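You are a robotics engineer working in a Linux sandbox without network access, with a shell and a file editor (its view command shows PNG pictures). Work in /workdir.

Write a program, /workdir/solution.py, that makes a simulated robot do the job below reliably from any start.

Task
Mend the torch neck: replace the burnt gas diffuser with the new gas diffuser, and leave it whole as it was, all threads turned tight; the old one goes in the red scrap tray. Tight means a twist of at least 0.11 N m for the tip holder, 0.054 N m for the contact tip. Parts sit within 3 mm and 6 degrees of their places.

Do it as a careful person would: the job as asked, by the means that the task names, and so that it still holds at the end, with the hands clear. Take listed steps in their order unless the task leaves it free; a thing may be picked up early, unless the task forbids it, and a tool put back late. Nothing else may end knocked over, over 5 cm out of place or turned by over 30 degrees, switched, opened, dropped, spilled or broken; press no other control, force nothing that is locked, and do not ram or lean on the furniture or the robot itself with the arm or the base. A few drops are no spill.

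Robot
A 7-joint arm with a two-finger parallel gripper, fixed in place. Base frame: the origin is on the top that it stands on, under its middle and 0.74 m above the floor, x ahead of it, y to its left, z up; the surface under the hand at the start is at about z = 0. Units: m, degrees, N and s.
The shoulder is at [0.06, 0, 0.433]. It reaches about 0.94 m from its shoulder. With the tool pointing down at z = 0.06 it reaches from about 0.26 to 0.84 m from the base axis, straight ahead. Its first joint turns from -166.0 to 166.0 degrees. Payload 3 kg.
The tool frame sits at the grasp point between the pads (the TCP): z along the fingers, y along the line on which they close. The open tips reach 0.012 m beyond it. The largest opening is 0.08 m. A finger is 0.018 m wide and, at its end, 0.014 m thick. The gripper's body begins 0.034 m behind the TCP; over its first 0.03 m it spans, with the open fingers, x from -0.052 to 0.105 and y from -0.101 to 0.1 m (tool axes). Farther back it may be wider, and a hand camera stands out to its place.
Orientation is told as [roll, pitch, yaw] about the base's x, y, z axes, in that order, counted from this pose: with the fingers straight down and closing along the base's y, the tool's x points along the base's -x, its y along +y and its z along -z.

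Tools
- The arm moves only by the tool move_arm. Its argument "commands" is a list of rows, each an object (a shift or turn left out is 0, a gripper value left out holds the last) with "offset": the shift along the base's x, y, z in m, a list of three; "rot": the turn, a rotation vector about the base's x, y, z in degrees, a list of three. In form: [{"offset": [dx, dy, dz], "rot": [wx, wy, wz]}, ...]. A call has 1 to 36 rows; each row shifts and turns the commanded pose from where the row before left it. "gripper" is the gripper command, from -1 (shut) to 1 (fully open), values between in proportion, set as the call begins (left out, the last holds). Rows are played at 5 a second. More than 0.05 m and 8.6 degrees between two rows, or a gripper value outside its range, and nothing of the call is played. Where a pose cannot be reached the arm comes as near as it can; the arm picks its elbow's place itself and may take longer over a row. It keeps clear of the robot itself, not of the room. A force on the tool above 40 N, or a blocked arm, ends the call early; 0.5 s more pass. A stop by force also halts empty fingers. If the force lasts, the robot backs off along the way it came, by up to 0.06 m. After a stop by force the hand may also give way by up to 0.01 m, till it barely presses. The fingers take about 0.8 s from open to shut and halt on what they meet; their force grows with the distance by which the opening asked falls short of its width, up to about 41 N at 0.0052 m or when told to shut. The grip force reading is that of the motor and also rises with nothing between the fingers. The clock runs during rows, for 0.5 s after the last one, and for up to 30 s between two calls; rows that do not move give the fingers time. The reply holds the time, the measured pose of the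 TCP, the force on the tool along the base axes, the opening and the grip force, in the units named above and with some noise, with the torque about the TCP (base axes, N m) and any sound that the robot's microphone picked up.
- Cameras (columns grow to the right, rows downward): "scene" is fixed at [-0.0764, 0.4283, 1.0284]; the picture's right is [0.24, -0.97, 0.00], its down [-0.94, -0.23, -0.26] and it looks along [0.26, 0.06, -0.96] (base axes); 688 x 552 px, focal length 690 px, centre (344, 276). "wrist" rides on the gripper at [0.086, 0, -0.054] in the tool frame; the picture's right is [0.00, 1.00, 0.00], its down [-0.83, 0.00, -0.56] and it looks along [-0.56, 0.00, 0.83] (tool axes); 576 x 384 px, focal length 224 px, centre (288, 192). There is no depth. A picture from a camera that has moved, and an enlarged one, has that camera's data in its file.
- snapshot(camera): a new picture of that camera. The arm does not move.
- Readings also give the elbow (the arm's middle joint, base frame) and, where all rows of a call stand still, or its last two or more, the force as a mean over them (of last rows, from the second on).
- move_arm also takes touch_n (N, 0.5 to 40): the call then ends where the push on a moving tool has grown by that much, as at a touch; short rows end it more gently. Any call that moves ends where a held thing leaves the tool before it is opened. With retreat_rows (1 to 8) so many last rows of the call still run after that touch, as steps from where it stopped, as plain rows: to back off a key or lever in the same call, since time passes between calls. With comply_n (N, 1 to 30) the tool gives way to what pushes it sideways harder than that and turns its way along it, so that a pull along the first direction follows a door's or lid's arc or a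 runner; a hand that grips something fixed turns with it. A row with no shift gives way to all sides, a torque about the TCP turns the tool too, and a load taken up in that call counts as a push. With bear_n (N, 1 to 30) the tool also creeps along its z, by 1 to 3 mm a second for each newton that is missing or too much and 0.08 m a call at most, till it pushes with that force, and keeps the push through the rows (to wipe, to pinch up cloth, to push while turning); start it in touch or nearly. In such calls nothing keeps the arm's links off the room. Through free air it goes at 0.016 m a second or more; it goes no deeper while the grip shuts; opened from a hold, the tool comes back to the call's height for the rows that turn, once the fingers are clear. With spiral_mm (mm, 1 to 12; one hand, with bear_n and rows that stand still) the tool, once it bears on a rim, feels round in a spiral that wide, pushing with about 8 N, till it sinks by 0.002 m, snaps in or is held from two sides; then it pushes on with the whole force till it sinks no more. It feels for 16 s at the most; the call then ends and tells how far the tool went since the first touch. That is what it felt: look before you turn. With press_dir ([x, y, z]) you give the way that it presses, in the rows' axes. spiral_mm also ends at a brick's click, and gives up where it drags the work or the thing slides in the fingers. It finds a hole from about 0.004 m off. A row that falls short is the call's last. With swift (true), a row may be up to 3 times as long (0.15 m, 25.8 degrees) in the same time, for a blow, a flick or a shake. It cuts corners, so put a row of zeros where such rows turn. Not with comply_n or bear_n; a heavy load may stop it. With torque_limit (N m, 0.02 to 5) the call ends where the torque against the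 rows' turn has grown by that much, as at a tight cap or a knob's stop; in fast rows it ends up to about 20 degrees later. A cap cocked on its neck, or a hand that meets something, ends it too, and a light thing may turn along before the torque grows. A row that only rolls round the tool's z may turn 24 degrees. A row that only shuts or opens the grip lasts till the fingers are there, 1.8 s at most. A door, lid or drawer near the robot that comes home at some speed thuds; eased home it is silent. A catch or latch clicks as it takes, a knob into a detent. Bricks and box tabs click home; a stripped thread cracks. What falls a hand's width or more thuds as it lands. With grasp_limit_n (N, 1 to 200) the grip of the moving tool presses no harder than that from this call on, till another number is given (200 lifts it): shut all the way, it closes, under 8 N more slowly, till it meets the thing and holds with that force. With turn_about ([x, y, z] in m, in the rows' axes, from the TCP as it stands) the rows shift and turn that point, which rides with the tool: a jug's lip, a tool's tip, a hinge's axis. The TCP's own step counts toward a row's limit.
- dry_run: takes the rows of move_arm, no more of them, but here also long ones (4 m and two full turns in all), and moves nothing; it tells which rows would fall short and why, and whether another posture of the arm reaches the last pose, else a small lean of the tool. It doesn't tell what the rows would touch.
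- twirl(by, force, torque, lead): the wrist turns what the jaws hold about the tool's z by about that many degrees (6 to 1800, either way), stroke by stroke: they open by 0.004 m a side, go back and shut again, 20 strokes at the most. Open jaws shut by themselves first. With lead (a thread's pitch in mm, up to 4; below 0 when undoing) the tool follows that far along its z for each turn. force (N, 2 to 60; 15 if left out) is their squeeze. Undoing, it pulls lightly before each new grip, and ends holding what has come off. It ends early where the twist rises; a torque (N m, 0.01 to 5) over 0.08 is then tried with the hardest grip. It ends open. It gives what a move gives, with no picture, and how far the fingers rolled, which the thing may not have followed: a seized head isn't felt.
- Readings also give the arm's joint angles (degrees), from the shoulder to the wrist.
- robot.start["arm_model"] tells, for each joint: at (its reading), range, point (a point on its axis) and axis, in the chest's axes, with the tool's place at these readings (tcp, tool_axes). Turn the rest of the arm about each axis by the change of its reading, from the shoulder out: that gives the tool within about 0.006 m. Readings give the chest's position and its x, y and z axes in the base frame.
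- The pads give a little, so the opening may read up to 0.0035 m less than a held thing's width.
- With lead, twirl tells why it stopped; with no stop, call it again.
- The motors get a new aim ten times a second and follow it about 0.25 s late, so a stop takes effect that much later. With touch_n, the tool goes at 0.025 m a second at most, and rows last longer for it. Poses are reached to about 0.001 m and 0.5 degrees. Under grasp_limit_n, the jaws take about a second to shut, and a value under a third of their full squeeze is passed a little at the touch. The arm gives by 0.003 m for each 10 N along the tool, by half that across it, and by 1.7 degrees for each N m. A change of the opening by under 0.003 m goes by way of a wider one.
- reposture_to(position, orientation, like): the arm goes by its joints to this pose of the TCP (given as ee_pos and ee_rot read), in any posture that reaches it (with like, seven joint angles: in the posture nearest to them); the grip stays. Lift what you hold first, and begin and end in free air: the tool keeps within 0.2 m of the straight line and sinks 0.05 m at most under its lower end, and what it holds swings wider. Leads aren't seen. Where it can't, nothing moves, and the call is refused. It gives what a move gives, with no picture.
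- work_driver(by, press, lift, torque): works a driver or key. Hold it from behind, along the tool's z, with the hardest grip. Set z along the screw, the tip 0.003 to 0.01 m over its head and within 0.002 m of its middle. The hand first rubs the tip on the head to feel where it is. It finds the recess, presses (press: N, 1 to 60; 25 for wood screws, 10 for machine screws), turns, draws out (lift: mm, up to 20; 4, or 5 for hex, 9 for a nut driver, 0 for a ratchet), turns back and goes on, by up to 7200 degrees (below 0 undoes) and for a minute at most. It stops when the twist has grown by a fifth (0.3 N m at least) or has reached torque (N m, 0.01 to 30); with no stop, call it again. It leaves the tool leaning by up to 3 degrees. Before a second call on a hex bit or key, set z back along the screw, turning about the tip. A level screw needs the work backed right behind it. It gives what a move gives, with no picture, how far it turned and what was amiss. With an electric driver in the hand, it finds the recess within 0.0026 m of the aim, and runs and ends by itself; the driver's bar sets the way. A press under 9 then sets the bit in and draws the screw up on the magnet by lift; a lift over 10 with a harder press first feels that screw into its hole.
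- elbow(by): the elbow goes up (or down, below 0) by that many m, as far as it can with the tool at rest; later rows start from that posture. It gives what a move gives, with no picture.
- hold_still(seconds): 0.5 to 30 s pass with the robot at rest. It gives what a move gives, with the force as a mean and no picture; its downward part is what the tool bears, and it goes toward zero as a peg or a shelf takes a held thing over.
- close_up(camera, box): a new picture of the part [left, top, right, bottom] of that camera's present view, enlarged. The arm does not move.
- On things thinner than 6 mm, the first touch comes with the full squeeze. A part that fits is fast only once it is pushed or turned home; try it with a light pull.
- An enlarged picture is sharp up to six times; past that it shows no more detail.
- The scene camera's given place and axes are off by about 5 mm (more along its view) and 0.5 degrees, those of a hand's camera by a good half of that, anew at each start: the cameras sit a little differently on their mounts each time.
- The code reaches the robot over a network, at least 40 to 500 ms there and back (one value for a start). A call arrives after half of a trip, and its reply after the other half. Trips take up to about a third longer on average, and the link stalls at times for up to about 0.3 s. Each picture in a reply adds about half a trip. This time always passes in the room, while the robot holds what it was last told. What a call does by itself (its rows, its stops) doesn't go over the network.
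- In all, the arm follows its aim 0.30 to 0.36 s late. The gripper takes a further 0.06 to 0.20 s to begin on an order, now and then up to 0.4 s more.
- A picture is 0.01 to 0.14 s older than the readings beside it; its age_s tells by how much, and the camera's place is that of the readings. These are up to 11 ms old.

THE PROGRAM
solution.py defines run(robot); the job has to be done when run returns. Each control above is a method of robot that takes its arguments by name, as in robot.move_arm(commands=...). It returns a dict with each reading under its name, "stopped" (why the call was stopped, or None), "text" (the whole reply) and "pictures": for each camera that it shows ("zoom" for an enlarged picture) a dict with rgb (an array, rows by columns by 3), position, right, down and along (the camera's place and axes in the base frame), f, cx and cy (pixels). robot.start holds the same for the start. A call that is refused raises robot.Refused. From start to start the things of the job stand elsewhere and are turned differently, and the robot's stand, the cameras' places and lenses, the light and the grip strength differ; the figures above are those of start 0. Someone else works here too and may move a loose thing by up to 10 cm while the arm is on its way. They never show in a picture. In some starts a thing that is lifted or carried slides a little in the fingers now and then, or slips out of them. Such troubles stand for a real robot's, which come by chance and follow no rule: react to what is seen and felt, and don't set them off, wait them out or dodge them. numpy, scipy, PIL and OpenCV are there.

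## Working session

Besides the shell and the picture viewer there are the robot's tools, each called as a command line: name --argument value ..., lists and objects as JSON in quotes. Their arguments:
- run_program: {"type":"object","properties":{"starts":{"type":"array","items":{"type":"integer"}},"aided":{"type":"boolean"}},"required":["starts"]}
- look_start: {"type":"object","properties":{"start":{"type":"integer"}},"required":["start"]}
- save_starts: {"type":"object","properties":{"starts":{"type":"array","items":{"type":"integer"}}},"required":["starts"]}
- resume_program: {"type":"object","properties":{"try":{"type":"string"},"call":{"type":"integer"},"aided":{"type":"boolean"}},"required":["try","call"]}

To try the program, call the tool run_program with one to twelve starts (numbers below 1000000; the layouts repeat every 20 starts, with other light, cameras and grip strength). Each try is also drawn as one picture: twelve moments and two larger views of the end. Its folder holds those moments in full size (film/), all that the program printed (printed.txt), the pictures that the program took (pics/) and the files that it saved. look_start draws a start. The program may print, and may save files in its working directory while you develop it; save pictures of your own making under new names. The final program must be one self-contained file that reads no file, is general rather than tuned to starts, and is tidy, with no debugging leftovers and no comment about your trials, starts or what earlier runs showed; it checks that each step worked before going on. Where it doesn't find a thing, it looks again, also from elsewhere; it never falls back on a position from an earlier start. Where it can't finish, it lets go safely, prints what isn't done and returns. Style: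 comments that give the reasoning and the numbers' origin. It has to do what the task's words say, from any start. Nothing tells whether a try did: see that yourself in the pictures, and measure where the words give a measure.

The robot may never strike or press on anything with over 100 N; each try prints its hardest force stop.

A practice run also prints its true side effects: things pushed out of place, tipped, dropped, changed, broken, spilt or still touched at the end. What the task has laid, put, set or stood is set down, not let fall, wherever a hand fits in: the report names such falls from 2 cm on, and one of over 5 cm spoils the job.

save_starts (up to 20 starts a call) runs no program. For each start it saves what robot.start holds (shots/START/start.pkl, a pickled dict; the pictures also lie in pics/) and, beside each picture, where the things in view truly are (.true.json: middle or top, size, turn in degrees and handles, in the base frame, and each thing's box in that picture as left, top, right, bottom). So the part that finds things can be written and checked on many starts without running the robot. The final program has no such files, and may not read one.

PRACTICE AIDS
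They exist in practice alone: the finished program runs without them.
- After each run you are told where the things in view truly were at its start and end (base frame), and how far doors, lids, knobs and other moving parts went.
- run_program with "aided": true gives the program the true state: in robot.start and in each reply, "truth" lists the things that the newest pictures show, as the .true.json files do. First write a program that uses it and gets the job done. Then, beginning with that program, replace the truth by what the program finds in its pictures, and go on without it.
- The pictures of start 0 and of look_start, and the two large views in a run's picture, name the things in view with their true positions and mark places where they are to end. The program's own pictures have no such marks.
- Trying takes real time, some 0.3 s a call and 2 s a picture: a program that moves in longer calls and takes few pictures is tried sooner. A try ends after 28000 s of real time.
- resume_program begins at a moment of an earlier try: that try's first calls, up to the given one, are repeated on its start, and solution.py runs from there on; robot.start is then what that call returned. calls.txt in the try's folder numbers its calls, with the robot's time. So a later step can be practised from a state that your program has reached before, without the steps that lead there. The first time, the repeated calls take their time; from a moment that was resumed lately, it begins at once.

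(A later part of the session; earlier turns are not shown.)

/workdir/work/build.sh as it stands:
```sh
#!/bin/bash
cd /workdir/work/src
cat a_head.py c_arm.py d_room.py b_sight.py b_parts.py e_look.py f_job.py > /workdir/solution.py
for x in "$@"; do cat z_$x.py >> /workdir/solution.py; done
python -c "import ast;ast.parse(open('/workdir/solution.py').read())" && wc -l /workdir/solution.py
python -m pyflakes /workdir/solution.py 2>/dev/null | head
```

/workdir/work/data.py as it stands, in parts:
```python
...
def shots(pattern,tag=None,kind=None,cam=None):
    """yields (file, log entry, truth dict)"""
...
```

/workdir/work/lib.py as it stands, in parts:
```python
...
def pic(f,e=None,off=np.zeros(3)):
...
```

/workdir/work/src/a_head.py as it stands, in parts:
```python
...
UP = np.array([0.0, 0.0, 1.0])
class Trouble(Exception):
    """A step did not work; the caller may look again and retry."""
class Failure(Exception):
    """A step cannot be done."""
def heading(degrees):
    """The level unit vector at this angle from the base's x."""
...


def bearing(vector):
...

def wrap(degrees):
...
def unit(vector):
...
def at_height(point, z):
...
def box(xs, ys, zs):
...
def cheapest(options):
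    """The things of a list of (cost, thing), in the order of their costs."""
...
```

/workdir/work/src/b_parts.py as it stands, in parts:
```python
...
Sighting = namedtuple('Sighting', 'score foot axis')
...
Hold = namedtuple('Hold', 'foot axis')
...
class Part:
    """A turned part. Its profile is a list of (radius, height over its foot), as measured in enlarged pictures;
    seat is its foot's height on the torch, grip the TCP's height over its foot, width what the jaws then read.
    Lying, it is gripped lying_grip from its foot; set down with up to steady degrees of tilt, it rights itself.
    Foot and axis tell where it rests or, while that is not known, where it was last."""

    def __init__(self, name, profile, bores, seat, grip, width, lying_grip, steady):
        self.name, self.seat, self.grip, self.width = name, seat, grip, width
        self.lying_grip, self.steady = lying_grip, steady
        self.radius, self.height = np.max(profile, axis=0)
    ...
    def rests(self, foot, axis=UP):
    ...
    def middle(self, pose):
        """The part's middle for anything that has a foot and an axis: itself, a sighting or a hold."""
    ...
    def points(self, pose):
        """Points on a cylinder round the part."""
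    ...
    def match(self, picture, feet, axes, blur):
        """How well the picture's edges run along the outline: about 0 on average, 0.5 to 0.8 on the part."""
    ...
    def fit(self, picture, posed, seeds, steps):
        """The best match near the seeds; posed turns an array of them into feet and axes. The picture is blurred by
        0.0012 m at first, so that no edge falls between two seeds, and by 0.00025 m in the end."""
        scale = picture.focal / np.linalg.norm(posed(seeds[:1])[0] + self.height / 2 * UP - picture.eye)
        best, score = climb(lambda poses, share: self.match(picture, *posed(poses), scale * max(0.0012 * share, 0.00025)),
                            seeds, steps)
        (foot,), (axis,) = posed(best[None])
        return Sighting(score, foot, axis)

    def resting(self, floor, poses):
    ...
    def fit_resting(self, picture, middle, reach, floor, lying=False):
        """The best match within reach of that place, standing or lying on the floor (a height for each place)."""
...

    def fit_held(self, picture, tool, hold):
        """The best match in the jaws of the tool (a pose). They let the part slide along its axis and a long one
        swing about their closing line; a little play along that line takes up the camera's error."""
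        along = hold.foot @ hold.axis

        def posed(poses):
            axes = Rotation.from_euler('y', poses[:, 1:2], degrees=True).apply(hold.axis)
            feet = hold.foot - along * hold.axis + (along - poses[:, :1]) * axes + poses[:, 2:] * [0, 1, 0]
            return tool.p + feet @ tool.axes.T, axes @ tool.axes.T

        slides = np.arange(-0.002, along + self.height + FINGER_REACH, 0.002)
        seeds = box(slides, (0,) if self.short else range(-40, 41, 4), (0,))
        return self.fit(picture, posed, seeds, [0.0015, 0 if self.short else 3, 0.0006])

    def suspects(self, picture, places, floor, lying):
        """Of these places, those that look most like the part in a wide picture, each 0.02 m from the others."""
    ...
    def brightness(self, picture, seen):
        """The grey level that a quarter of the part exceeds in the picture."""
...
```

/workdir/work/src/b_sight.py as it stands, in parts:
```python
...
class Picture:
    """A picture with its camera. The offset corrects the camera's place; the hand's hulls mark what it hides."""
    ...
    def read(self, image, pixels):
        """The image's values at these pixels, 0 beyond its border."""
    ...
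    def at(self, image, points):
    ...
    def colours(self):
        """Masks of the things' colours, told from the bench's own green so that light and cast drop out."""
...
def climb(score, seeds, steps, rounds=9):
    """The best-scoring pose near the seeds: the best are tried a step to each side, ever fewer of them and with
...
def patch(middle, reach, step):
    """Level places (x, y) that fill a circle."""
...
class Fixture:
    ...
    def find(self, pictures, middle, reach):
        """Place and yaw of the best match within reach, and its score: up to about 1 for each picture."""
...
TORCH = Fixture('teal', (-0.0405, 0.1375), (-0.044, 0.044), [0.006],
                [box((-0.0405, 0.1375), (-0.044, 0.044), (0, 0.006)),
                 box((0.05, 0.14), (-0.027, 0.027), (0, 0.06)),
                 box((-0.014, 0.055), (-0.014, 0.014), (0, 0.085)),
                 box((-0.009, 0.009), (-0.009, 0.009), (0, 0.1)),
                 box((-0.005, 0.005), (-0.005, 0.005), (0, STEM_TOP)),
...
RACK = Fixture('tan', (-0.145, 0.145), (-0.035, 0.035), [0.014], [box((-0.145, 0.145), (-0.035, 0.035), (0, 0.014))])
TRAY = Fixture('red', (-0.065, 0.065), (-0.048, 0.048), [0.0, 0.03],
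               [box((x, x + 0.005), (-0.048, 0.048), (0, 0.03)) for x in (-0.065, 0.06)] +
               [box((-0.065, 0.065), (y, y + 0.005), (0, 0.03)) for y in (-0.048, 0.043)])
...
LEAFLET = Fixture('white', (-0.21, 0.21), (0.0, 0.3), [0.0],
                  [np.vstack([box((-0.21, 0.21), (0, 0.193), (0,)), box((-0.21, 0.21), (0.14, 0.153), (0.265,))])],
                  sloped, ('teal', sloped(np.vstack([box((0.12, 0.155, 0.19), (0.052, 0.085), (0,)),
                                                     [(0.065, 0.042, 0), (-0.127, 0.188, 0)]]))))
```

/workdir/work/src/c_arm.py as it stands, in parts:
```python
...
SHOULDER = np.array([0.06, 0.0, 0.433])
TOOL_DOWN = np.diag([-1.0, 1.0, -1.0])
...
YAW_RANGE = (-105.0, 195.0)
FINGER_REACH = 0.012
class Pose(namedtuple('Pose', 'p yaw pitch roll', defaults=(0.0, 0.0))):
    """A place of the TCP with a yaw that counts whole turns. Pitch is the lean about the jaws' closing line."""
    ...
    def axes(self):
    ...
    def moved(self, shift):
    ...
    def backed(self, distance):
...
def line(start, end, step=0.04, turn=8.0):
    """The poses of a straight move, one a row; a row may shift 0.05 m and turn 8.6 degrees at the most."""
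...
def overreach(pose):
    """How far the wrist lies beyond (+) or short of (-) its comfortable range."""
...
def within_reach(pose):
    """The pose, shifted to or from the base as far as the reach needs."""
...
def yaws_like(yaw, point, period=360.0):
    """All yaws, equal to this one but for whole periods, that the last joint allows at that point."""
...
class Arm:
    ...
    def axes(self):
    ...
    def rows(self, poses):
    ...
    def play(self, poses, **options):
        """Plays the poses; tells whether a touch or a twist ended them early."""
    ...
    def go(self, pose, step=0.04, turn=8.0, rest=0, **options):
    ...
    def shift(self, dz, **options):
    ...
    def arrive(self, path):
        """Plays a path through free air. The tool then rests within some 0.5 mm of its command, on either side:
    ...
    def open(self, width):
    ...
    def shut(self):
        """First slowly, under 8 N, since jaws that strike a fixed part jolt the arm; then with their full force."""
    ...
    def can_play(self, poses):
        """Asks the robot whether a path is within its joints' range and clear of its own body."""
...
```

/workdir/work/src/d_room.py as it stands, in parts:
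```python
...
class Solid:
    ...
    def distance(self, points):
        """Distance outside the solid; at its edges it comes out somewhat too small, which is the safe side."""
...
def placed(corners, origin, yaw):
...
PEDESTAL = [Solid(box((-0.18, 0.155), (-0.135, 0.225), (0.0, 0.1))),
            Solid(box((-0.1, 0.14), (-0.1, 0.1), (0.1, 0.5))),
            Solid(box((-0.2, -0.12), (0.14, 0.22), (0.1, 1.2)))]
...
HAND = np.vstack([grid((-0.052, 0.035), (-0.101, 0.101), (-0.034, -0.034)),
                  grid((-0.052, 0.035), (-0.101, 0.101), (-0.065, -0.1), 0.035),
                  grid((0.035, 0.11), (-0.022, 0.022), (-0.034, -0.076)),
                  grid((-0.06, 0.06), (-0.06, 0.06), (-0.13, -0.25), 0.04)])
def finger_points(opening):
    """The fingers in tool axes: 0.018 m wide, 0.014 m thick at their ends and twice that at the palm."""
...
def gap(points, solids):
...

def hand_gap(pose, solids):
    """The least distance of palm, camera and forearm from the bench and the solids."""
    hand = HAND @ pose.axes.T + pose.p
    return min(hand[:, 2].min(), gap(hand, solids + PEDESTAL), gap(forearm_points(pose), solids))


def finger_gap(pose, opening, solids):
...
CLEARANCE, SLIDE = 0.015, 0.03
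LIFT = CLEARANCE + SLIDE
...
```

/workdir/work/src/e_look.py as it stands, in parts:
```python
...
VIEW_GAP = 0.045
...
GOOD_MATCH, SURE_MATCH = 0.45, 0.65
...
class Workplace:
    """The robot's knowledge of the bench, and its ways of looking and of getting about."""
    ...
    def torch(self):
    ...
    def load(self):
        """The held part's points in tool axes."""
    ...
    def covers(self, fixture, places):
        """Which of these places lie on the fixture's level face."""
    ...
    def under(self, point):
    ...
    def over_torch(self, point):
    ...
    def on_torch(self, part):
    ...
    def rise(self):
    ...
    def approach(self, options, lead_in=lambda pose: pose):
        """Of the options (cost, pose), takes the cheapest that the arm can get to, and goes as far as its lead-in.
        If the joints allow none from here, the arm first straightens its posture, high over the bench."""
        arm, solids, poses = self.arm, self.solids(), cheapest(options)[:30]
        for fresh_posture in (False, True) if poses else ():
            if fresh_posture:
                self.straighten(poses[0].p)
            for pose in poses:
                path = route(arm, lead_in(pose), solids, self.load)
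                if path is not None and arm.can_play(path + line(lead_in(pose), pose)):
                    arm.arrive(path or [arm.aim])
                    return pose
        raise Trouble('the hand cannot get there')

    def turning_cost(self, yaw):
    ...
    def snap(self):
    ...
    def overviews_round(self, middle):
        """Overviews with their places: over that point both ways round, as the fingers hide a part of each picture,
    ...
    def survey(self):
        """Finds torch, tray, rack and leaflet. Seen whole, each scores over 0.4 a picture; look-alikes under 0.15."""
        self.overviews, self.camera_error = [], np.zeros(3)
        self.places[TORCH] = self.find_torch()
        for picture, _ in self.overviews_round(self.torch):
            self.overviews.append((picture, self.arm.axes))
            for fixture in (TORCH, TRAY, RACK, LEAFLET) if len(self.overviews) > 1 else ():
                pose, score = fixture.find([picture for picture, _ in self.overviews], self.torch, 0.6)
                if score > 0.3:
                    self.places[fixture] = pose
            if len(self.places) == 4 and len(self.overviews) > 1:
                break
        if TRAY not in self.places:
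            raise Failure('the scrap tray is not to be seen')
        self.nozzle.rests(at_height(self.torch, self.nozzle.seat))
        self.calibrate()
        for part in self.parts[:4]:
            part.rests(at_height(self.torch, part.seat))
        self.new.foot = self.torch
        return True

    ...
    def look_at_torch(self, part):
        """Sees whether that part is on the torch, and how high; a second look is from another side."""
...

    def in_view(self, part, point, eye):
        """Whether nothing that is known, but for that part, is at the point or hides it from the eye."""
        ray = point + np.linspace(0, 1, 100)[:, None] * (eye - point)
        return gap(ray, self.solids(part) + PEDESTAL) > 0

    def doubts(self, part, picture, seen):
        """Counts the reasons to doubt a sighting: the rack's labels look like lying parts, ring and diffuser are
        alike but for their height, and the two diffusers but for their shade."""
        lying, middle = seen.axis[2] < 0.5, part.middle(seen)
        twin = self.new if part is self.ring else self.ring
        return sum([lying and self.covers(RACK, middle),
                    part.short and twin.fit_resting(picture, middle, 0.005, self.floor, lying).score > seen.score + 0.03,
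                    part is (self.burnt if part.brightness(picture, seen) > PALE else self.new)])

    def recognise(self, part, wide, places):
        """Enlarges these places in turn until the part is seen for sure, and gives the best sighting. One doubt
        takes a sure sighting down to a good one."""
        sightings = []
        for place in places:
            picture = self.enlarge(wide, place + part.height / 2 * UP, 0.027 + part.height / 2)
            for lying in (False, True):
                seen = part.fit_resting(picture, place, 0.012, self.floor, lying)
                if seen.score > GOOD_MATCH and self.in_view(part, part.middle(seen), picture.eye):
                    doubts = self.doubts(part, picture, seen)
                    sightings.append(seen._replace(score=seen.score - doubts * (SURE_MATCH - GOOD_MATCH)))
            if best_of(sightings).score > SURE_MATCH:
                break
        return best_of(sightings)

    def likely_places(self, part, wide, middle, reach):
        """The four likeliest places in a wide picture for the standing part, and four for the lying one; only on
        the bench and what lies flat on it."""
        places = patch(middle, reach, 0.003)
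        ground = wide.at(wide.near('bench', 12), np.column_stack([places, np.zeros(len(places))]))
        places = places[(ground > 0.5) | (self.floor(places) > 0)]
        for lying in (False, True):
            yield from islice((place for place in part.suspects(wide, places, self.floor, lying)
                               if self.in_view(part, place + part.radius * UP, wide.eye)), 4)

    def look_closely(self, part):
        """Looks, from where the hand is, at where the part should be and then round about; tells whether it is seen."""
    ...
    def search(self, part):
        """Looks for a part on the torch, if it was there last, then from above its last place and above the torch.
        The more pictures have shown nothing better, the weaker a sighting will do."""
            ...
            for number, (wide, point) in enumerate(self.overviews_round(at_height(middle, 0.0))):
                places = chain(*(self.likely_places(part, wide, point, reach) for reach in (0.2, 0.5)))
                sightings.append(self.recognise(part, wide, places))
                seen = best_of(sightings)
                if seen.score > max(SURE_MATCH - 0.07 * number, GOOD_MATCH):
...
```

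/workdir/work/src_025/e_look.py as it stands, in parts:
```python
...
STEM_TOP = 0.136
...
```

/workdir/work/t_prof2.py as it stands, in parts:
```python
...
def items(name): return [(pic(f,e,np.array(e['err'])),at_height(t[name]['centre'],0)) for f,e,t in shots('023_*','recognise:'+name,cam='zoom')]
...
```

```bash
cd /workdir/work/src; python - <<'E'
def sub(p,*pairs):
    s=open(p).read()
    for a,b in pairs:
        assert s.count(a)==1,(p,a,s.count(a))
        s=s.replace(a,b)
    open(p,'w').write(s)
sub('e_look.py',
("""                if path is not None and arm.can_play(path + line(lead_in(pose), pose)):
                    arm.arrive(path or [arm.aim])
""","""                if path and arm.can_play(path + line(path[-1], pose)):
                    arm.arrive(path)
"""),
('''    def likely_places(self, part, wide, middle, reach):
        """The four likeliest places in a wide picture for the standing part, and four for the lying one; only on
        the bench and what lies flat on it."""
''','''    def likely_places(self, part, wide, middle, reach):
        """The likeliest places in a wide picture, on the bench and what lies flat on it: three each for the part
        standing and lying, within 0.2 m of the middle and beyond, so that clutter in one place crowds nothing out."""
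'''),
("""        for lying in (False, True):
            yield from islice((place for place in part.suspects(wide, places, self.floor, lying)
                               if self.in_view(part, place + part.radius * UP, wide.eye)), 4)
""","""        near = np.linalg.norm(places - middle[:2], axis=1) < 0.2
        for lying, some in product((False, True), (places[near], places[~near])):
            yield from islice((place for place in part.suspects(wide, some, self.floor, lying)
                               if self.in_view(part, place + part.radius * UP, wide.eye)), 3)
"""),
("""                places = chain(*(self.likely_places(part, wide, point, reach) for reach in (0.2, 0.5)))
                sightings.append(self.recognise(part, wide, places))
""","""                sightings.append(self.recognise(part, wide, self.likely_places(part, wide, point, 0.5)))
"""))
E
cat > f_job.py <<'E'
# ---------------------------------------------------------------- the job

# The holder's thread: 1.25 mm a turn, four turns deep. A stroke is whole sixths of a turn, to meet the flats again.
PITCH, THREAD_DEPTH, STROKE = 0.00125, 0.005, 240.0
# Room between jaw and part when open.
JAW_PLAY = 0.006
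# The contact tip's width, and the TCP's height over the holder's foot at which the pads meet only the tip.
TIP_WIDTH, TIP_GRIP = 0.0115, 0.042


def upright_lean(hold):
    """The tool's lean at which the held part is upright."""
    return float(np.degrees(np.arctan2(hold.axis[0], -hold.axis[2])))


class Mender(Workplace):
    """Handles the parts. While one is in the hand, it is held, and hold tells how."""

    holder_tight = False

    # ---- gripping and letting go

    def open_for(self, width):
        self.arm.open(width + 2 * JAW_PLAY)

    def grip(self, part):
        """Shuts the jaws on the part. The pads' give and the holder's corners make the width vary by 0.0025 m;
        a lying part may be caught where it is thinner."""
        arm = self.arm
        arm.shut()
        if not (part.width - 0.003 if part.axis[2] > 0.5 else 0.007) < arm.width < part.width + 0.003:
            raise Trouble(f'the jaws did not get the {part.name}')
        # The jaws centre and square the part between them; along them it stays where it was seen.
        keep = np.array([1, 0, 1])
        self.held, self.hold = part, Hold((part.foot - arm.p) @ arm.axes * keep, unit(part.axis @ arm.axes * keep))
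        part.known, arm.holding = False, True

    def release(self):
        arm, part = self.arm, self.held
        part.rests(arm.p + arm.axes @ self.hold.foot, arm.axes @ self.hold.axis)
        self.held = self.hold = None
        self.open_for(part.width)

    def check_hold(self):
        """Looks at the held part. A slide of under 0.006 m is taken up by feeling for the touch; after a longer
        one, or a swing that the part would not right by itself, the way has to be planned anew."""
        arm, part, before = self.arm, self.held, self.hold
        picture = Picture(self.robot.snapshot(camera='wrist')['pictures']['wrist'], arm.axes @ self.camera_error)
        seen = part.fit_held(picture, arm.p, arm.axes, before)
        hold = Hold((seen.foot - arm.p) @ arm.axes * [1, 0, 1], seen.axis @ arm.axes)
        slide = abs(hold.foot @ hold.axis - before.foot @ before.axis)
        swing = abs(upright_lean(hold) - upright_lean(before))
        if seen.score > GOOD_MATCH and (slide > 0.006 or swing > part.steady + 3):
            self.hold = hold
            raise Trouble(f'the {part.name} has slid in the fingers')

    def holding_pose(self, foot, yaw):
        """The downward pose that puts the held part's foot there."""
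        pose = Pose(foot, yaw)
        return pose.moved(-pose.axes @ self.hold.foot)

    def held_foot(self):
        return self.arm.p + self.arm.axes @ self.hold.foot

    def crowding(self, part, pose, solids):
        """A cost for what hand and fingers lack of a comfortable clearance, in degrees of lean that it is worth;
        None if they would touch or the arm could not lift from there."""
        if overreach(pose) or overreach(pose.moved(LIFT * UP)):
            return None
        hand = hand_gap(pose, solids)
        fingers = min(finger_gap(pose, part.width + play, solids) for play in (0, 2 * JAW_PLAY))
        if hand < 0.003 or fingers < 0.0005:
            return None
        return 3000 * (max(0.012 - hand, 0) + 2 * max(0.005 - fingers, 0))

    # ---- taking parts from the bench

    def grasps(self, part, yaws, leans):
        """Options for gripping at these yaws and leans (pitch, roll), the fingertips 0.0015 m over the floor at
        the least. A lying part is best gripped with a lean towards its top end, so that the opposite lean stands
        it up; failing that it is gripped anyhow, to be laid down in the open."""
        solids, options, standing = self.solids(part), [], part.axis[2] > 0.5
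        point = part.foot + (part.grip if standing else part.lying_grip) * part.axis
        floor, fingers = self.floor(part.middle(part)), finger_points(part.width + 2 * JAW_PLAY)
        for yaw, (pitch, roll), aside in product(yaws, leans, (0, -0.003, 0.003) if standing else (0,)):
            pose = Pose(point + aside * heading(yaw), yaw, pitch, roll)
            pose = pose.at_height(max(point[2], floor + 0.0015 - (fingers @ pose.axes[2]).min()))
            cost = self.crowding(part, pose, solids)
            if cost is None:
                continue
            if standing:
                cost += 10 * bool(pitch or roll) + abs(pitch) / 2 + abs(roll)
            else:
                lean = self.standing_lean(part, Hold((part.foot - pose.p) @ pose.axes, part.axis @ pose.axes))
                cost += 100 + abs(pitch) if lean is None else abs(lean) / 2
            options.append((cost + self.turning_cost(yaw) + 1000 * abs(aside), pose))
        return options

    def all_grasps(self, part):
        """A standing part may be gripped from all round, with a lean if it is far off or hemmed in. A short one
        tips square to the jaws as they shut, so they may be rolled a little too."""
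        if part.axis[2] < 0.5:
            yaws = yaws_like(bearing(part.axis), part.foot, 180)
            return self.grasps(part, yaws, [(pitch, 0) for pitch in range(-20, 46, 5)])
        leans = [(pitch, 0) for pitch in (0, 10, -10, 20, -20, 30, 40)]
        leans += [(0, roll) for roll in (10, -10, 15, -15) if part.short]
        return self.grasps(part, yaws_like(self.arm.aim.yaw, part.foot, 10), leans)

    def take_from_bench(self, part):
        """Looks at the part from just above, since it may have been moved meanwhile, and grips it if it is there."""
        arm, foot, axis = self.arm, part.foot, part.axis
        back = VIEW_GAP + max(part.height - part.grip, 0) * axis[2]
        self.open_for(part.width)
        pose = self.approach(self.all_grasps(part), lambda pose: pose.backed(back))
        self.look_closely(part)
        if part.short and part.axis @ axis < 0:
            # Ring and diffuser look the same from both ends.
            part.foot, part.axis = part.foot + part.height * part.axis, -part.axis
        if not part.known or part.axis @ axis < 0.9 or np.linalg.norm(part.foot - foot) > 0.015:
            raise Trouble(f'the {part.name} is not where it was')
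        turn = 0.0 if axis[2] > 0.5 else wrap(bearing(part.axis) - bearing(axis))
        poses = cheapest(self.grasps(part, [pose.yaw + turn], [(pose.pitch, pose.roll)]))
        if not poses:
            raise Trouble(f'the {part.name} needs another grip')
        arm.go(poses[0].backed(back - 0.01))
        if arm.go(poses[0], step=0.004, rest=1, touch_n=5) and np.linalg.norm(arm.p - poses[0].p) > 0.003:
            raise Trouble(f'the fingers met something beside the {part.name}')
        self.grip(part)
        arm.shift(LIFT, step=0.02)

    # ---- setting parts down

    def standing_lean(self, part, hold):
        """The lean nearest to upright at which hand and camera clear the bench, if the part then stays up."""
        for tilt in range(0, part.steady + 1, 5):
            pitch = upright_lean(hold) - tilt * np.sign(upright_lean(hold))
            heights = Pose(None, 0.0, pitch).axes[2]
            if (HAND @ heights).min() - (part.points(hold) @ heights).min() > 0.005 and abs(pitch) < 80:
                return pitch
        return None

    def settings(self, place, pitches, cost):
        """Options for setting the held part down with its middle over that place; the first pitch is the best."""
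        part, solids, options = self.held, self.solids(), []
        lowest = np.vstack([self.load, finger_points(part.width)])
        for yaw, pitch in product(yaws_like(self.arm.aim.yaw, place, 20), pitches):
            pose = Pose(self.under(place), yaw, pitch)
            pose = pose.moved(-at_height(pose.axes @ part.middle(self.hold), (lowest @ pose.axes[2]).min()))
            crowding = self.crowding(part, pose.moved(0.001 * UP), solids)
            if crowding is not None:
                options.append((cost + crowding + self.turning_cost(yaw) + abs(pitch - pitches[0]) / 2, pose))
        return options

    def lower(self, pose):
        """Feels down at 0.01 m/s, which overshoots a touch by about 10 N, lets go, and looks at the part."""
        arm, part = self.arm, self.held
        touched = arm.go(pose.moved(-0.012 * UP), step=0.002, touch_n=3)
        if not touched or arm.p[2] - pose.p[2] > 0.012:
            raise Trouble(f'the {part.name} did not touch down where it should')
        self.release()
        arm.go(arm.aim.at_height(part.points(part)[:, 2].max() + VIEW_GAP), step=0.02, rest=1)
        self.look_closely(part)

    def parking_places(self):
        """Bare bench near the torch and in easy reach, best first: 0.05 m from everything for the fingers, 0.12 m
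        from anything tall for the palm, and 0.15 m from wherever the palm has to come down later."""
        places = patch(self.torch, 0.4, 0.02)
        places = np.column_stack([places, np.zeros(len(places))])
        around = places[:, None] + np.array([0.05 * heading(angle) for angle in range(0, 360, 45)])
        bare = np.max([picture.at(picture.colours['bench'], around) for picture, _ in self.overviews], axis=0)
        span = np.linalg.norm((places - SHOULDER)[:, :2], axis=1)
        places = places[(bare.min(axis=1) > 0.5) & (span > 0.36) & (span < 0.66)]
        solids = self.solids() + PEDESTAL
        room = [solid.distance(places + 0.003 * UP) - 0.05 for solid in solids]
        room += [solid.distance(places + 0.05 * UP) - 0.12 for solid in solids if solid.top > 0.04]
        room += [np.linalg.norm(places[:, :2] - other[:2], axis=1) - 0.15
                 for other in [self.places[TRAY]] + [part.foot for part in self.parts if part.known]]
        cost = np.linalg.norm(places - self.torch, axis=1) - 5 * np.minimum(np.min(room, axis=0), 0)
        return places[np.argsort(cost)]

    def park(self):
        """Stands the held part on the bench; if the grip does not allow that, lays it down, top end to the robot."""
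        pitch, options = self.standing_lean(self.held, self.hold), []
        for rank, place in enumerate(self.parking_places()[:60:12]):
            if pitch is not None:
                options += self.settings(place, [pitch], 3 * rank)
            else:
                lying = upright_lean(self.hold) - 90 * np.sign(upright_lean(self.hold))
                options += [(cost + 30 * (pose.axes @ self.hold.axis) @ unit(place), pose)
                            for cost, pose in self.settings(place, [lying], 3 * rank)]
        pose = self.approach(options, lambda pose: pose.moved(LIFT * UP))
        self.check_hold()
        self.lower(pose)

    def find_tray(self):
        """Looks for the tray from where the hand is, and else from above; under the hand, half of it is hidden."""
        last = self.places[TRAY]
        for picture, _ in chain([(self.snap(), None)], self.overviews_round(at_height(last, 0.0))):
            pose, score = TRAY.find([picture], last, 0.2)
            if score > 0.2:
                return pose
        raise Failure('the scrap tray is not to be seen')

    def scrap(self):
        """Sets the held part down in the tray, after a look from 0.11 m at whether the tray is still where it was."""
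        for _ in range(3):
            tray = self.places[TRAY]
            lean = upright_lean(self.hold) if abs(upright_lean(self.hold)) < 45 else self.arm.aim.pitch
            options = []
            for offset in box((0, -0.03, 0.03), (0, -0.015, 0.015), (0,)):
                options += self.settings(placed(offset, tray, tray[2]), [lean + tilt for tilt in (0, 12, -12, 24)],
                                         200 * np.linalg.norm(offset))
            pose = self.approach(options, lambda pose: pose.moved(0.11 * UP))
            self.places[TRAY] = self.find_tray()
            if np.linalg.norm(self.arm.p - pose.p) < 0.12 and np.linalg.norm((self.places[TRAY] - tray)[:2]) < 0.006:
                return self.lower(pose)
        raise Trouble('the scrap tray is not where it was')

    # ---- work on the torch

    def clear_height(self):
        """The height of what is on the torch."""
        return max([STEM_TOP] + [part.foot[2] + part.height for part in self.parts if self.on_torch(part)])

    def first_yaw(self, yaw):
        """The lowest yaw over the torch that is whole sixths of a turn from this one."""
        return yaws_like(yaw, self.torch, 60)[0]

    def regrip(self, yaw):
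        """Opens, rolls to that yaw and grips the holder again."""
        arm, holder = self.arm, self.holder
        self.release()
        holder.rests(at_height(self.torch, holder.foot[2]))
        pose = Pose(holder.foot + holder.grip * UP, arm.aim.yaw)
        arm.play([pose] + line(pose, pose._replace(yaw=yaw), turn=24))
        self.grip(holder)

    def screw(self, degrees, pace, press=0.0, **options):
        """Turns the holder about the torch's axis by pace degrees a row, following its thread; tells whether a
        twist stopped it."""
        arm, foot = self.arm, at_height(self.torch, self.held_foot()[2] - press)
        turns = np.linspace(0, degrees, int(np.ceil(abs(degrees) / pace)) + 1)
        return arm.play([self.holding_pose(foot + turn / 360 * PITCH * UP, arm.aim.yaw + turn) for turn in turns],
                        **options)

    def unscrew(self):
        """Undoes stroke by stroke, until the holder follows a lift of 0.003 m (about 10 N while it is still fast)."""
        arm = self.arm
        first = self.first_yaw(arm.aim.yaw)
        for _ in range(10):
            self.screw(first + STROKE - arm.aim.yaw, 24)
            height = self.held_foot()[2]
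            if height > self.holder.seat + THREAD_DEPTH - 0.001:
                arm.shift(0.003, rest=1)
                if self.held_foot()[2] - height > 0.0018:
                    return
                arm.shift(-0.003)
            self.regrip(first)
        raise Trouble('the tip holder does not come off')

    def take_from_torch(self, part):
        arm = self.arm
        # The holder has two flats square to a yaw of 30 degrees from the torch's plate.
        yaws = [self.first_yaw(self.places[TORCH][2] + 30)] if part is self.holder else \
            yaws_like(arm.aim.yaw, self.torch, 30)
        self.open_for(part.width)
        pose = self.approach([(self.turning_cost(yaw), Pose(part.foot + part.grip * UP, yaw)) for yaw in yaws],
                             lambda pose: pose.at_height(self.clear_height() + FINGER_REACH + CLEARANCE))
        if arm.go(pose, step=0.005, rest=1, touch_n=8):
            part.known = False
            raise Trouble(f'the fingers met something over the {part.name}')
        self.grip(part)
        if part is self.holder:
            self.unscrew()
        # Slowly at first: the nozzle's push fit lets go at about 10 N.
        arm.shift(0.012, step=0.002)
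        arm.go(self.holding_pose(at_height(self.torch, self.clear_height() + LIFT), arm.aim.yaw), step=0.01)

    def thread_on(self, depth, yaws, push=0):
        """Lowers the held part over the stem until its foot is at that height; a push fit gets its push. Where the
        part meets a rim on the way, it feels round for the opening. The lowest rim is 0.006 m over the seat, so a
        part that goes no deeper and is under 0.0045 m short has only slid in the fingers."""
        arm, part, clear = self.arm, self.held, self.clear_height() + LIFT
        pose = self.approach([(self.turning_cost(yaw), self.holding_pose(at_height(self.torch, depth), yaw))
                              for yaw in yaws], lambda pose: pose.moved((clear - depth) * UP))
        self.check_hold()
        for _ in range(4):
            if not arm.go(arm.aim.at_height(pose.p[2] - 0.01), step=0.002, touch_n=6):
                break
            if push and arm.p[2] - pose.p[2] < 0.012:
                arm.go(arm.aim.at_height(pose.p[2] - 0.01), step=0.001, touch_n=push)
            short = arm.p[2] - pose.p[2]
            if short < 0.0025 or 'snap' in arm.reply['text']:
                return
            arm.play([arm.aim] * 5, bear_n=8, spiral_mm=4)
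            if np.linalg.norm((arm.p - pose.p)[:2]) > 0.005:
                break
            if arm.p[2] - pose.p[2] > short - 0.001:
                if short < 0.0045:
                    return
                break
        arm.go(arm.aim.at_height(pose.p[2] + clear - depth), step=0.004)
        raise Trouble(f'the {part.name} does not go on')

    def leave_on_torch(self):
        part = self.held
        self.release()
        self.arm.go(self.arm.aim.at_height(self.clear_height() + FINGER_REACH + CLEARANCE), step=0.01)
        self.look_at_torch(part)

    def slip_on(self):
        """Puts the held part on its seat; the nozzle snaps home at about 10 N."""
        self.thread_on(self.held.seat, yaws_like(self.arm.aim.yaw, self.torch, 30), 16 * (self.held is self.nozzle))
        self.leave_on_torch()

    def screw_on(self):
        """Runs the holder in until it seats, and tightens it beyond the 0.11 N m asked for: the torque's noise is
        0.02 N m, and the pads slip at about 0.25 N m."""
        self.holder_tight = False
        highest = bearing(self.torch - SHOULDER) + YAW_RANGE[1]
        self.thread_on(self.holder.seat + THREAD_DEPTH, highest - np.array([10, 35, 60]))
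        start = self.arm.aim.yaw
        for stroke in range(10):
            # The thread takes under a press, and the seat is six strokes in. A stop comes 0.3 s late: slow down for it.
            if stroke < 5:
                self.screw(-STROKE, 24, press=0.0015 * (stroke == 0))
            elif self.screw(-STROKE, 8, torque_limit=0.06):
                break
            self.regrip(start)
        else:
            raise Trouble('the tip holder does not seat')
        for limit in (0.13, 0.18):
            self.regrip(self.first_yaw(self.arm.aim.yaw) + 120)
            self.holder_tight |= self.screw(-50, 2, torque_limit=limit)
        self.leave_on_torch()

    def tighten_tip(self):
        """Turns the contact tip on until it holds against twice the 0.054 N m asked for; tells whether it did."""
        arm = self.arm
        self.open_for(TIP_WIDTH)
        point = at_height(self.torch, self.holder.seat + TIP_GRIP)
        pose = self.approach([(abs(turn - 90), Pose(point, bearing(self.torch) + turn)) for turn in (90, 45, 0)],
                             lambda pose: pose.moved(0.04 * UP))
        arm.go(pose, step=0.005, rest=1, touch_n=8)
        arm.shut()
        if abs(arm.width - TIP_WIDTH) > 0.0025:
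            raise Trouble('the jaws did not get the contact tip')
        tight = arm.go(pose._replace(yaw=pose.yaw - 70), turn=2, torque_limit=0.11)
        self.open_for(TIP_WIDTH)
        arm.shift(0.04, step=0.01)
        return tight

    # ---- the whole

    def off_torch(self, part):
        return not self.on_torch(part)

    def in_tray(self, part):
        return self.covers(TRAY, part.middle(part))

    def seated(self, part):
        """The pictures tell a height on the torch to 0.002 m; what is not home is 0.005 m or more too high."""
        return self.on_torch(part) and abs(part.foot[2] - part.seat) < 0.003

    def screwed_tight(self, part):
        return self.seated(part) and self.holder_tight

    def bring(self, part, put, arrived):
        """One round of taking a part from wherever it is and putting it; tells whether it was seen to have arrived."""
        if self.held:
            self.park()
        if not part.known:
            self.search(part)
        if arrived(part):
            return True
        (self.take_from_torch if self.on_torch(part) else self.take_from_bench)(part)
        # Only a part that was gripped upright goes onto the torch; another is stood up first.
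        (put if put == self.scrap or abs(upright_lean(self.hold)) < 3 else self.park)()
        return False

    def get_clear(self):
        """Backs off after a trouble, with the part unless it has left the fingers or is on the torch's stem."""
        arm, part = self.arm, self.held
        if part and (not arm.holding or self.over_torch(self.held_foot()) and self.held_foot()[2] < self.clear_height()):
            self.release()
            part.known = False
            # A fallen part rolls for a while.
            self.robot.hold_still(seconds=3)
        elif not part:
            arm.open(arm.opening)
        if arm.p[2] < 0.25:
            arm.go(within_reach(arm.aim.moved(LIFT * UP) if self.held else arm.aim.backed(0.06)), step=0.01)

    def persist(self, step):
        """Repeats a step until it tells that it is done, getting clear after each trouble."""
        troubled = False
        for _ in range(15):
            try:
                if troubled:
                    self.get_clear()
                troubled = False
                if step():
                    return
            except (Trouble, self.robot.Refused) as trouble:
                print(f'Trying again: {trouble}.')
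                troubled = True
        raise Failure('it went wrong time and again')

    def withdraw(self):
        """Sets down what is still in the hand and takes the hand up, clear of everything."""
        if self.held:
            self.park()
        self.rise()
        return True

    def steps(self):
        def bringing(part, put, arrived):
            return partial(self.bring, part, put, arrived)

        return [('survey the bench', self.survey),
                ('find the new diffuser', partial(self.search, self.new)),
                ('take the nozzle off', bringing(self.nozzle, self.park, self.off_torch)),
                ('unscrew the tip holder', bringing(self.holder, self.park, self.off_torch)),
                ('take the spatter ring off', bringing(self.ring, self.park, self.off_torch)),
                ('scrap the burnt diffuser', bringing(self.burnt, self.scrap, self.in_tray)),
                ('put the new diffuser on', bringing(self.new, self.slip_on, self.seated)),
                ('put the spatter ring on', bringing(self.ring, self.slip_on, self.seated)),
                ('screw the tip holder tight', bringing(self.holder, self.screw_on, self.screwed_tight)),
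                ('tighten the contact tip', self.tighten_tip),
                ('push the nozzle on', bringing(self.nozzle, self.slip_on, self.seated))]

    def mend(self):
        """Does the steps in their order, and gives the names of those that are not done."""
        undone, steps = [], self.steps()
        for number, (name, step) in enumerate(steps):
            try:
                self.persist(step)
            except Failure as failure:
                print(f'Cannot {name}: {failure}.')
                # The torch can be mended without the burnt diffuser, once that is off; every other step is needed.
                if 'scrap' not in name or self.on_torch(self.burnt):
                    return undone + [name for name, _ in steps[number:]]
                undone.append(name)
        return undone


def run(robot):
    mender = Mender(robot)
    undone = mender.mend()
    try:
        mender.persist(mender.withdraw)
    except Failure:
        undone.append('take the hand clear')
    print(f'Not done: {"; ".join(undone)}.' if undone else 'The torch is mended and the burnt diffuser is scrapped.')
E
python - <<'E'
p='/workdir/work/src/b_parts.py'; s=open(p).read()
s=s.replace('''    def fit_held(self, picture, tool, hold):
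        """The best match in the jaws of the tool (a pose). They let the part slide along its axis and a long one
        swing about their closing line; a little play along that line takes up the camera's error."""''','''    def fit_held(self, picture, tcp, tool_axes, hold):
        """The best match in the jaws. They let the part slide along its axis, and a long one swing about their
        closing line; a little play along that line takes up the camera's error."""''')
s=s.replace("return tool.p + feet @ tool.axes.T, axes @ tool.axes.T","return tcp + feet @ tool_axes.T, axes @ tool_axes.T")
open(p,'w').write(s)
E
cd /workdir; work/build.sh; awk 'length>120{print FILENAME": "FNR": "length}' work/src/[a-f]*.py; python -c "import pyflakes" 
```

```text
1423 /workdir/solution.py
work/src/b_parts.py: 87: 122
work/src/e_look.py: 228: 121
work/src/f_job.py: 384: 121Traceback (most recent call last):
  File "<string>", line 1, in <module>
    import pyflakes
ModuleNotFoundError: No module named 'pyflakes'
```

```bash
cd /workdir/work/src; python - <<'E'
def sub(p,*pairs):
    s=open(p).read()
    for a,b in pairs:
        assert s.count(a)==1,(p,a,s.count(a))
        s=s.replace(a,b)
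    open(p,'w').write(s)
s=open('f_job.py').read()
a=s.index("    def scrap(self):"); b=s.index("    # ---- work on the torch")
s=s[:a]+'''    def tray_settings(self):
        """Options for setting the held part down in the tray: in its middle, or off it or leaning if that is far."""
        tray, options = self.places[TRAY], []
        lean = upright_lean(self.hold) if abs(upright_lean(self.hold)) < 45 else self.arm.aim.pitch
        for offset in box((0, -0.03, 0.03), (0, -0.015, 0.015), (0,)):
            options += self.settings(placed(offset, tray, tray[2]), lean + np.array([0, 12, -12, 24]),
                                     200 * np.linalg.norm(offset))
        return options

    def scrap(self):
        """Sets the held part down in the tray, after a look from 0.11 m at where the tray is now."""
        self.approach(self.tray_settings(), lambda pose: pose.moved(0.11 * UP))
        self.places[TRAY] = self.find_tray()
        self.lower(self.approach(self.tray_settings(), lambda pose: pose.moved(LIFT * UP)))

'''+s[b:]
open('f_job.py','w').write(s)
sub('f_job.py',
("""        arm.shut()
        if not (part.width""","""        arm.shut()
        part.known = False
        if not (part.width"""),
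("        part.known, arm.holding = False, True\n","        arm.holding = True\n"),
("""        arm, part = self.arm, self.held
        if part and (not arm.holding or self.over_torch(self.held_foot()) and self.held_foot()[2] < self.clear_height()):
""","""        arm, part = self.arm, self.held
        on_stem = part and self.over_torch(self.held_foot()) and self.held_foot()[2] < self.clear_height()
        if part and (on_stem or not arm.holding):
"""))
sub('b_parts.py',
("""        best, score = climb(lambda poses, share: self.match(picture, *posed(poses), scale * max(0.0012 * share, 0.00025)),
                            seeds, steps)
        (foot,), (axis,) = posed(best[None])
        return Sighting(score, foot, axis)
""","""
        def score(poses, share):
            return self.match(picture, *posed(poses), scale * max(0.0012 * share, 0.00025))

        best, value = climb(score, seeds, steps)
        (foot,), (axis,) = posed(best[None])
        return Sighting(value, foot, axis)
"""))
sub('e_look.py',
("""        twin = self.new if part is self.ring else self.ring
        return sum([lying and self.covers(RACK, middle),
                    part.short and twin.fit_resting(picture, middle, 0.005, self.floor, lying).score > seen.score + 0.03,
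""","""        twin = (self.new if part is self.ring else self.ring).fit_resting(picture, middle, 0.005, self.floor, lying)
        return sum([lying and self.covers(RACK, middle),
                    part.short and twin.score > seen.score + 0.03,
"""))
E
cat > z_dev.py <<'E'


import json, functools, time
np.set_printoptions(precision=4,suppress=True,linewidth=200)
LOG=[]; NAMES={'nozzle':'gas nozzle','tip holder':'tip holder','spatter ring':'spatter ring','burnt diffuser':'burnt gas diffuser','new diffuser':'new gas diffuser'}
HALF={'nozzle':.0485,'tip holder':.013,'spatter ring':.0045,'burnt diffuser':.008,'new diffuser':.008}
OUT=open('trace.txt','w'); DROPS=[]
def say(*a): print(*a,file=OUT,flush=True)
class Spy:
    def __init__(s,r): s._r=r; s.start=r.start; s.Refused=r.Refused; s.T={}; s.last=r.start; s.job=None; s.tag=''; s.n=0; s.inhand=None; s.carried={}; s.note(r.start)
    def note(s,r):
        j=s.job
        for t in r.get('truth',[]):
            o=s.T.get(t['name']); k='centre' if 'centre' in t else 'top'
            if o and k in o and np.linalg.norm(np.subtract(o[k],t[k]))>.008 and np.linalg.norm(np.subtract(t[k],s.last['ee_pos']))>.06 and not (j and j.held and t['name'] in (NAMES[j.held.name],'contact tip')): say('   MOVED',t['name'],o[k],t[k],t.get('tilt'),s.last['time_s'])
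            s.T[t['name']]=t
        if j and j.held and NAMES[j.held.name] in [t['name'] for t in r.get('truth',[])] and 'ee_pos' in r:
            t=s.T[NAMES[j.held.name]]; A=Rotation.from_euler('xyz',r['ee_rot'],degrees=True).as_matrix()@TOOL_DOWN
            d=((np.array(t['centre'])-r['ee_pos'])@A-j.hold.foot-j.hold.axis*HALF[j.held.name])*1000
            if (s.inhand is None and np.abs(d).max()>1.8) or (s.inhand is not None and np.abs(d-s.inhand).max()>1.8): say('     inhand' if s.inhand is None else '   SLID',j.held.name,d.round(1),'tilt',t['tilt'],'w',r['grip_width'],r['time_s']); s.inhand=d
            if s.inhand is None: s.inhand=d
        elif not (j and j.held): s.inhand=None
    def drop(s,k):
        j=s.job; rows=k['commands']
        if not (j.held and len(k)==1 and np.linalg.norm(np.sum([r['offset'] for r in rows],axis=0)[:2])>.06): return None
        key=(j.held.name,s.tag.split(':')[0]); plan=[d for d in DROPS if d[:2]==key]
        if not plan: return None
        DROPS.remove(plan[0]); w=np.cumsum([np.linalg.norm(r['offset'][:2]) for r in rows]); i=int(np.argmax(w>=w[-1]*plan[0][2]))
        if i: s._r.move_arm(commands=rows[:i])
        s._r.move_arm(commands=rows[i:i+3],gripper=float((j.held.width+.012)/.04-1))
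        r=dict(s._r.move_arm(commands=[{}],gripper=-1.0)); r['stopped']='the held thing left the tool'; say('   FORCED DROP',key,r['ee_pos'])
        return r
    def __getattr__(s,n):
        def f(**k):
            s.n+=1
            try: r=(s.drop(k) if n=='move_arm' and DROPS else None) or getattr(s._r,n)(**k)
            except s.Refused as e: say('  REFUSED',n,e); raise
            if 'ee_pos' in r: s.last=r
            s.note(r)
            if r['stopped'] or 'out of reach' in r['text'] or 'heard' in r or 'fall short' in r['text'] or 'spiral_mm' in k:
                say('    !',s.n,n,{a:b for a,b in k.items() if a not in('commands','like')},r.get('time_s'),r.get('ee_pos'),r.get('ee_rot'),'F',r.get('force'),'Tz',r.get('ft_torque',[0]*3)[2],'w',r.get('grip_width'),(r['stopped'] or '')[:70],r.get('heard',''),[l[:230] for l in r['text'].split('\n') if 'short' in l or 'spiral' in l])
            if r.get('pictures'):
                j=s.job
                LOG.append(dict(tag=s.tag,kind=n,p=s.last['ee_pos'],rot=s.last['ee_rot'],w=s.last['grip_width'],err=j.camera_error.tolist(),places={f.colour:p.tolist() for f,p in j.places.items()},hold=j.hold and [x.tolist() for x in j.hold],parts={p.name:[p.foot.tolist(),p.axis.tolist()] for p in j.parts if p.known},truth=list(s.T.values()))); json.dump(LOG,open('log.json','w'))
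            return r
        return f
def traced(cls,name,after=None,quiet=False):
    inner=getattr(cls,name)
    @functools.wraps(inner)
    def f(self,*a,**k):
        spy=self.robot; part=a[0] if a and isinstance(a[0],Part) else self.held; old=spy.tag
        spy.tag=name+(':'+part.name if part else '')
        if not quiet: say(f"[{spy.n} t={spy.last['time_s']} pic{len(LOG)}]",spy.tag)
        try: r=inner(self,*a,**k)
        except (Trouble,Failure) as e: say('   TROUBLE in',name,e,SC); SC.clear(); raise
        finally: spy.tag=old
        if after: after(self,part,r)
        return r
    setattr(cls,name,f)
def seen(self,part,r):
    t=self.robot.T.get(NAMES[part.name])
    e=None if not part.known or t is None else ((part.foot+part.axis*HALF[part.name]-t['centre'])*1000).round(1)
    say('     seen',part.name,r,part.foot,'' if part.axis[2]>.99 else part.axis,'err',e,' '.join(SC),'' if t is None or (r and t['tilt']<3) else (t['centre'],t['tilt'])); SC.clear()
def laid(self,part,r):
    T=self.robot.T; SC.clear()
    say('     camera',self.camera_error*1000,self.places[TORCH],sorted(f.colour for f in self.places),T.get('gas nozzle',{}).get('centre'))
SC=[]
_fit=Part.fit_resting
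def fit_(self,p,m,reach,floor,lying=False):
    r=_fit(self,p,m,reach,floor,lying); SC.append(('tw' if reach==.005 else 'L' if lying else 'S')+f'{r.score*100:.0f}'); return r
Part.fit_resting=fit_
_dbt=Workplace.doubts
def dbt_(self,part,p,seen):
    r=_dbt(self,part,p,seen); SC.append(f'b{part.brightness(p,seen):.0f}'+'?'*int(r)); return r
Workplace.doubts=dbt_
_held=Part.fit_held
def held_(self,p,tcp,A,hold):
    r=_held(self,p,tcp,A,hold); h=Hold((r.foot-tcp)@A,r.axis@A)
    say(f'     hold {r.score:.2f} slide {1000*(hold.foot@hold.axis-h.foot@h.axis):.1f} swing {upright_lean(h)-upright_lean(hold):.0f}'); return r
Part.fit_held=held_
_match=Part.match
def match_(self,p,f,a,blur):
    r=_match(self,p,f,a,blur)
    if blur==2.0 and len(f)>100: SC.append(f'{r.max():.2f}')
    return r
Part.match=match_
for n in 'find_torch take_from_bench park scrap take_from_torch unscrew thread_on screw_on tighten_tip'.split(): traced(Mender,n)
traced(Mender,'check_hold',quiet=True); traced(Mender,'search',seen); traced(Mender,'look_closely',seen,True); traced(Mender,'look_at_torch',seen,True); traced(Mender,'calibrate',laid)
_grip=Mender.grip
def grip_(self,part):
    if part is not self.holder or part.foot[2]<.07: say('     grip',self.arm.reply['ee_pos'],self.arm.reply['ee_rot'])
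    try: _grip(self,part)
    except Trouble: say('     width',self.arm.width); raise
Mender.grip=grip_
_init=Mender.__init__
def init_(self,robot): _init(self,robot); robot.job=self
Mender.__init__=init_
_run=run
def run(robot):
    if 'plan_drops' in globals(): DROPS.extend(plan_drops(robot))
    _run(Spy(robot))
E
cd /workdir; work/build.sh dev; cat > work/t_search.py <<'E'
import sys; sys.path.insert(0,'/workdir/work')
from lib import *
import time
exec(open('/workdir/work/src/e_look.py').read()+open('/workdir/work/src/f_job.py').read())
class FR:
    def __init__(s,n): s.start=pickle.load(open(f'/workdir/shots/{n}/start.pkl','rb'))
def job(n,e):
    J=Mender(FR(n)); J.places={f:np.array(e['places'][f.colour]) for f in (TORCH,TRAY,RACK,LEAFLET) if f.colour in e['places']}
    for p in J.parts[:4]: p.rests(at_height(J.torch,p.seat))
    return J
if __name__=='__main__':
  for n in (1,2,3,4,5,6,9,10,11,12,14):
    for f,e,t in shots(f'025_start{n}','search:new diffuser',cam='wrist'):
        J=job(n,e); p=pic(f,e,np.array(e['err'])); c=np.array(t['new gas diffuser']['centre']); t0=time.time()
        L=list(J.likely_places(J.new,p,J.torch,.5))
        print(n,c,[round(1000*np.linalg.norm((q-c)[:2])) for q in L],round(time.time()-t0,1))
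        J.new.rests(c-.008*UP); t0=time.time(); G=sorted(J.all_grasps(J.new),key=lambda o:o[0]); print('    ',len(G),[(round(c),round(g.yaw),g.pitch,g.roll) for c,g in G[:5]],round(time.time()-t0,1))
        break
E
python work/t_search.py
```

```text
1529 /workdir/solution.py
1 [0.34  0.217 0.008] [180, 223, 160, 5, 128, 147, 180, 226, 352, 5, 148, 144] 8.4
     901 [(0, 0, 0, 0), (0, -10, 0, 0), (0, 10, 0, 0), (0, -20, 0, 0), (0, 20, 0, 0)] 8.9
2 [0.817 0.187 0.022] [117, 85, 173, 4, 41, 90, 173, 82, 114, 90, 64, 37] 9.1
     126 [(39, 0, -10, 0), (39, 10, -10, 0), (39, 20, -10, 0), (40, 30, -10, 0), (42, 40, -20, 0)] 1.6
3 [0.26  0.357 0.008] [4, 116, 98, 229, 155, 208, 105, 2, 141, 282, 259, 179] 9.9
     440 [(0, 0, 0, 0), (0, -10, 0, 0), (0, -20, 0, 0), (3, 140, 0, 0), (3, 0, 0, 0)] 8.9
4 [0.184 0.366 0.008] [2, 35, 47, 163, 134, 82, 29, 4, 39, 220, 196, 85] 8.7
     447 [(0, 0, 0, 0), (0, -10, 0, 0), (0, -20, 0, 0), (0, 20, 0, 0), (3, 0, 0, 0)] 9.7
5 [0.347 0.147 0.008] [165, 205, 149, 5, 138, 139, 181, 164, 205, 164, 151, 5] 9.3
     892 [(0, 0, 0, 0), (0, -10, 0, 0), (0, 10, 0, 0), (0, -20, 0, 0), (0, 20, 0, 0)] 7.6
6 [0.098 0.32  0.008] [1, 101, 85, 230, 149, 207, 1, 101, 128, 285, 259, 151] 8.6
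     106 [(5, 250, 0, 0), (5, 260, 0, 0), (5, 270, 0, 0), (8, 250, 0, 0), (8, 250, 0, 0)] 8.2
9 [ 0.103 -0.236  0.008] [244, 301, 212, 2, 102, 155, 301, 268, 238, 48, 102, 12] 8.3
     36 [(25, 0, 0, 15), (28, 0, 0, 15), (28, 0, 0, 15), (29, -180, 0, -15), (32, -180, 0, -15)] 4.1
10 [0.804 0.232 0.022] [152, 209, 119, 4, 95, 35, 176, 209, 119, 66, 92, 8] 10.9
     154 [(39, 0, -10, 0), (39, 10, -10, 0), (39, 20, -10, 0), (40, 30, -10, 0), (42, 30, -20, 0)] 1.7
11 [0.204 0.309 0.022] [1, 40, 59, 158, 79, 129, 57, 40, 2, 190, 82, 214] 8.5
     507 [(18, 0, 0, 0), (18, 10, 0, 0), (18, 20, 0, 0), (20, 90, 0, 0), (20, 100, 0, 0)] 7.9
12 [0.316 0.31  0.008] [1, 104, 111, 187, 124, 237, 5, 113, 105, 237, 215, 187] 9.4
     159 [(15, 10, -10, 0), (15, 20, -10, 0), (16, 10, 0, 0), (17, 160, 0, 0), (17, 0, -10, 0)] 7.4
14 [0.287 0.358 0.008] [129, 155, 138, 4, 182, 155, 130, 138, 5, 151, 480] 9.3
     474 [(0, 0, 0, 0), (0, -10, 0, 0), (0, 10, 0, 0), (0, 20, 0, 0), (1, 30, 0, 0)] 9.2
```

```bash
cd /workdir/work/src; python - <<'E'
def sub(p,*pairs):
    s=open(p).read()
    for a,b in pairs:
        assert s.count(a)==1,(p,a,s.count(a))
        s=s.replace(a,b)
    open(p,'w').write(s)
sub('e_look.py',
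('''    def in_view(self, part, point, eye):
        """Whether nothing that is known, but for that part, is at the point or hides it from the eye."""
        ray = point + np.linspace(0, 1, 100)[:, None] * (eye - point)
        return gap(ray, self.solids(part) + PEDESTAL) > 0

''',''),
("""        sightings = []
        for place in places:""","""        sightings, solids = [], self.solids(part)
        for place in places:"""),
("self.in_view(part, part.middle(seen), picture.eye)","in_view(part.middle(seen), picture.eye, solids)"),
("""        places = patch(middle, reach, 0.003)
""","""        places, solids = patch(middle, reach, 0.003), self.solids(part)
"""),
("self.in_view(part, place + part.radius * UP, wide.eye)","in_view(place + part.radius * UP, wide.eye, solids)"))
sub('d_room.py',
('''def hand_gap(''','''def in_view(point, eye, solids):
    """Whether no solid is at the point or hides it from the eye."""
    return gap(np.linspace(point, eye, 100), solids + PEDESTAL) > 0


def hand_gap('''))
sub('f_job.py',("cost += 10 * bool(pitch or roll)","cost += 20 * bool(pitch or roll)"))
E
cd /workdir; work/build.sh dev; python work/t_search.py | head -8
```

```text
1529 /workdir/solution.py
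1 [0.34  0.217 0.008] [180, 223, 160, 5, 128, 147, 180, 226, 352, 5, 148, 144] 9.8
     901 [(0, 0, 0, 0), (0, -10, 0, 0), (0, 10, 0, 0), (0, -20, 0, 0), (0, 20, 0, 0)] 10.1
2 [0.817 0.187 0.022] [117, 85, 173, 4, 41, 90, 173, 82, 114, 90, 64, 37] 8.4
     126 [(49, 0, -10, 0), (49, 10, -10, 0), (49, 20, -10, 0), (50, 30, -10, 0), (52, 40, -20, 0)] 1.8
3 [0.26  0.357 0.008] [4, 116, 98, 229, 155, 208, 105, 2, 141, 282, 259, 179] 8.8
     440 [(0, 0, 0, 0), (0, -10, 0, 0), (0, -20, 0, 0), (3, 140, 0, 0), (3, 0, 0, 0)] 9.3
4 [0.184 0.366 0.008] [2, 35, 47, 163, 134, 82, 29, 4, 39, 220, 196, 85] 8.5
     447 [(0, 0, 0, 0), (0, -10, 0, 0), (0, -20, 0, 0), (0, 20, 0, 0), (3, 0, 0, 0)] 8.9
```

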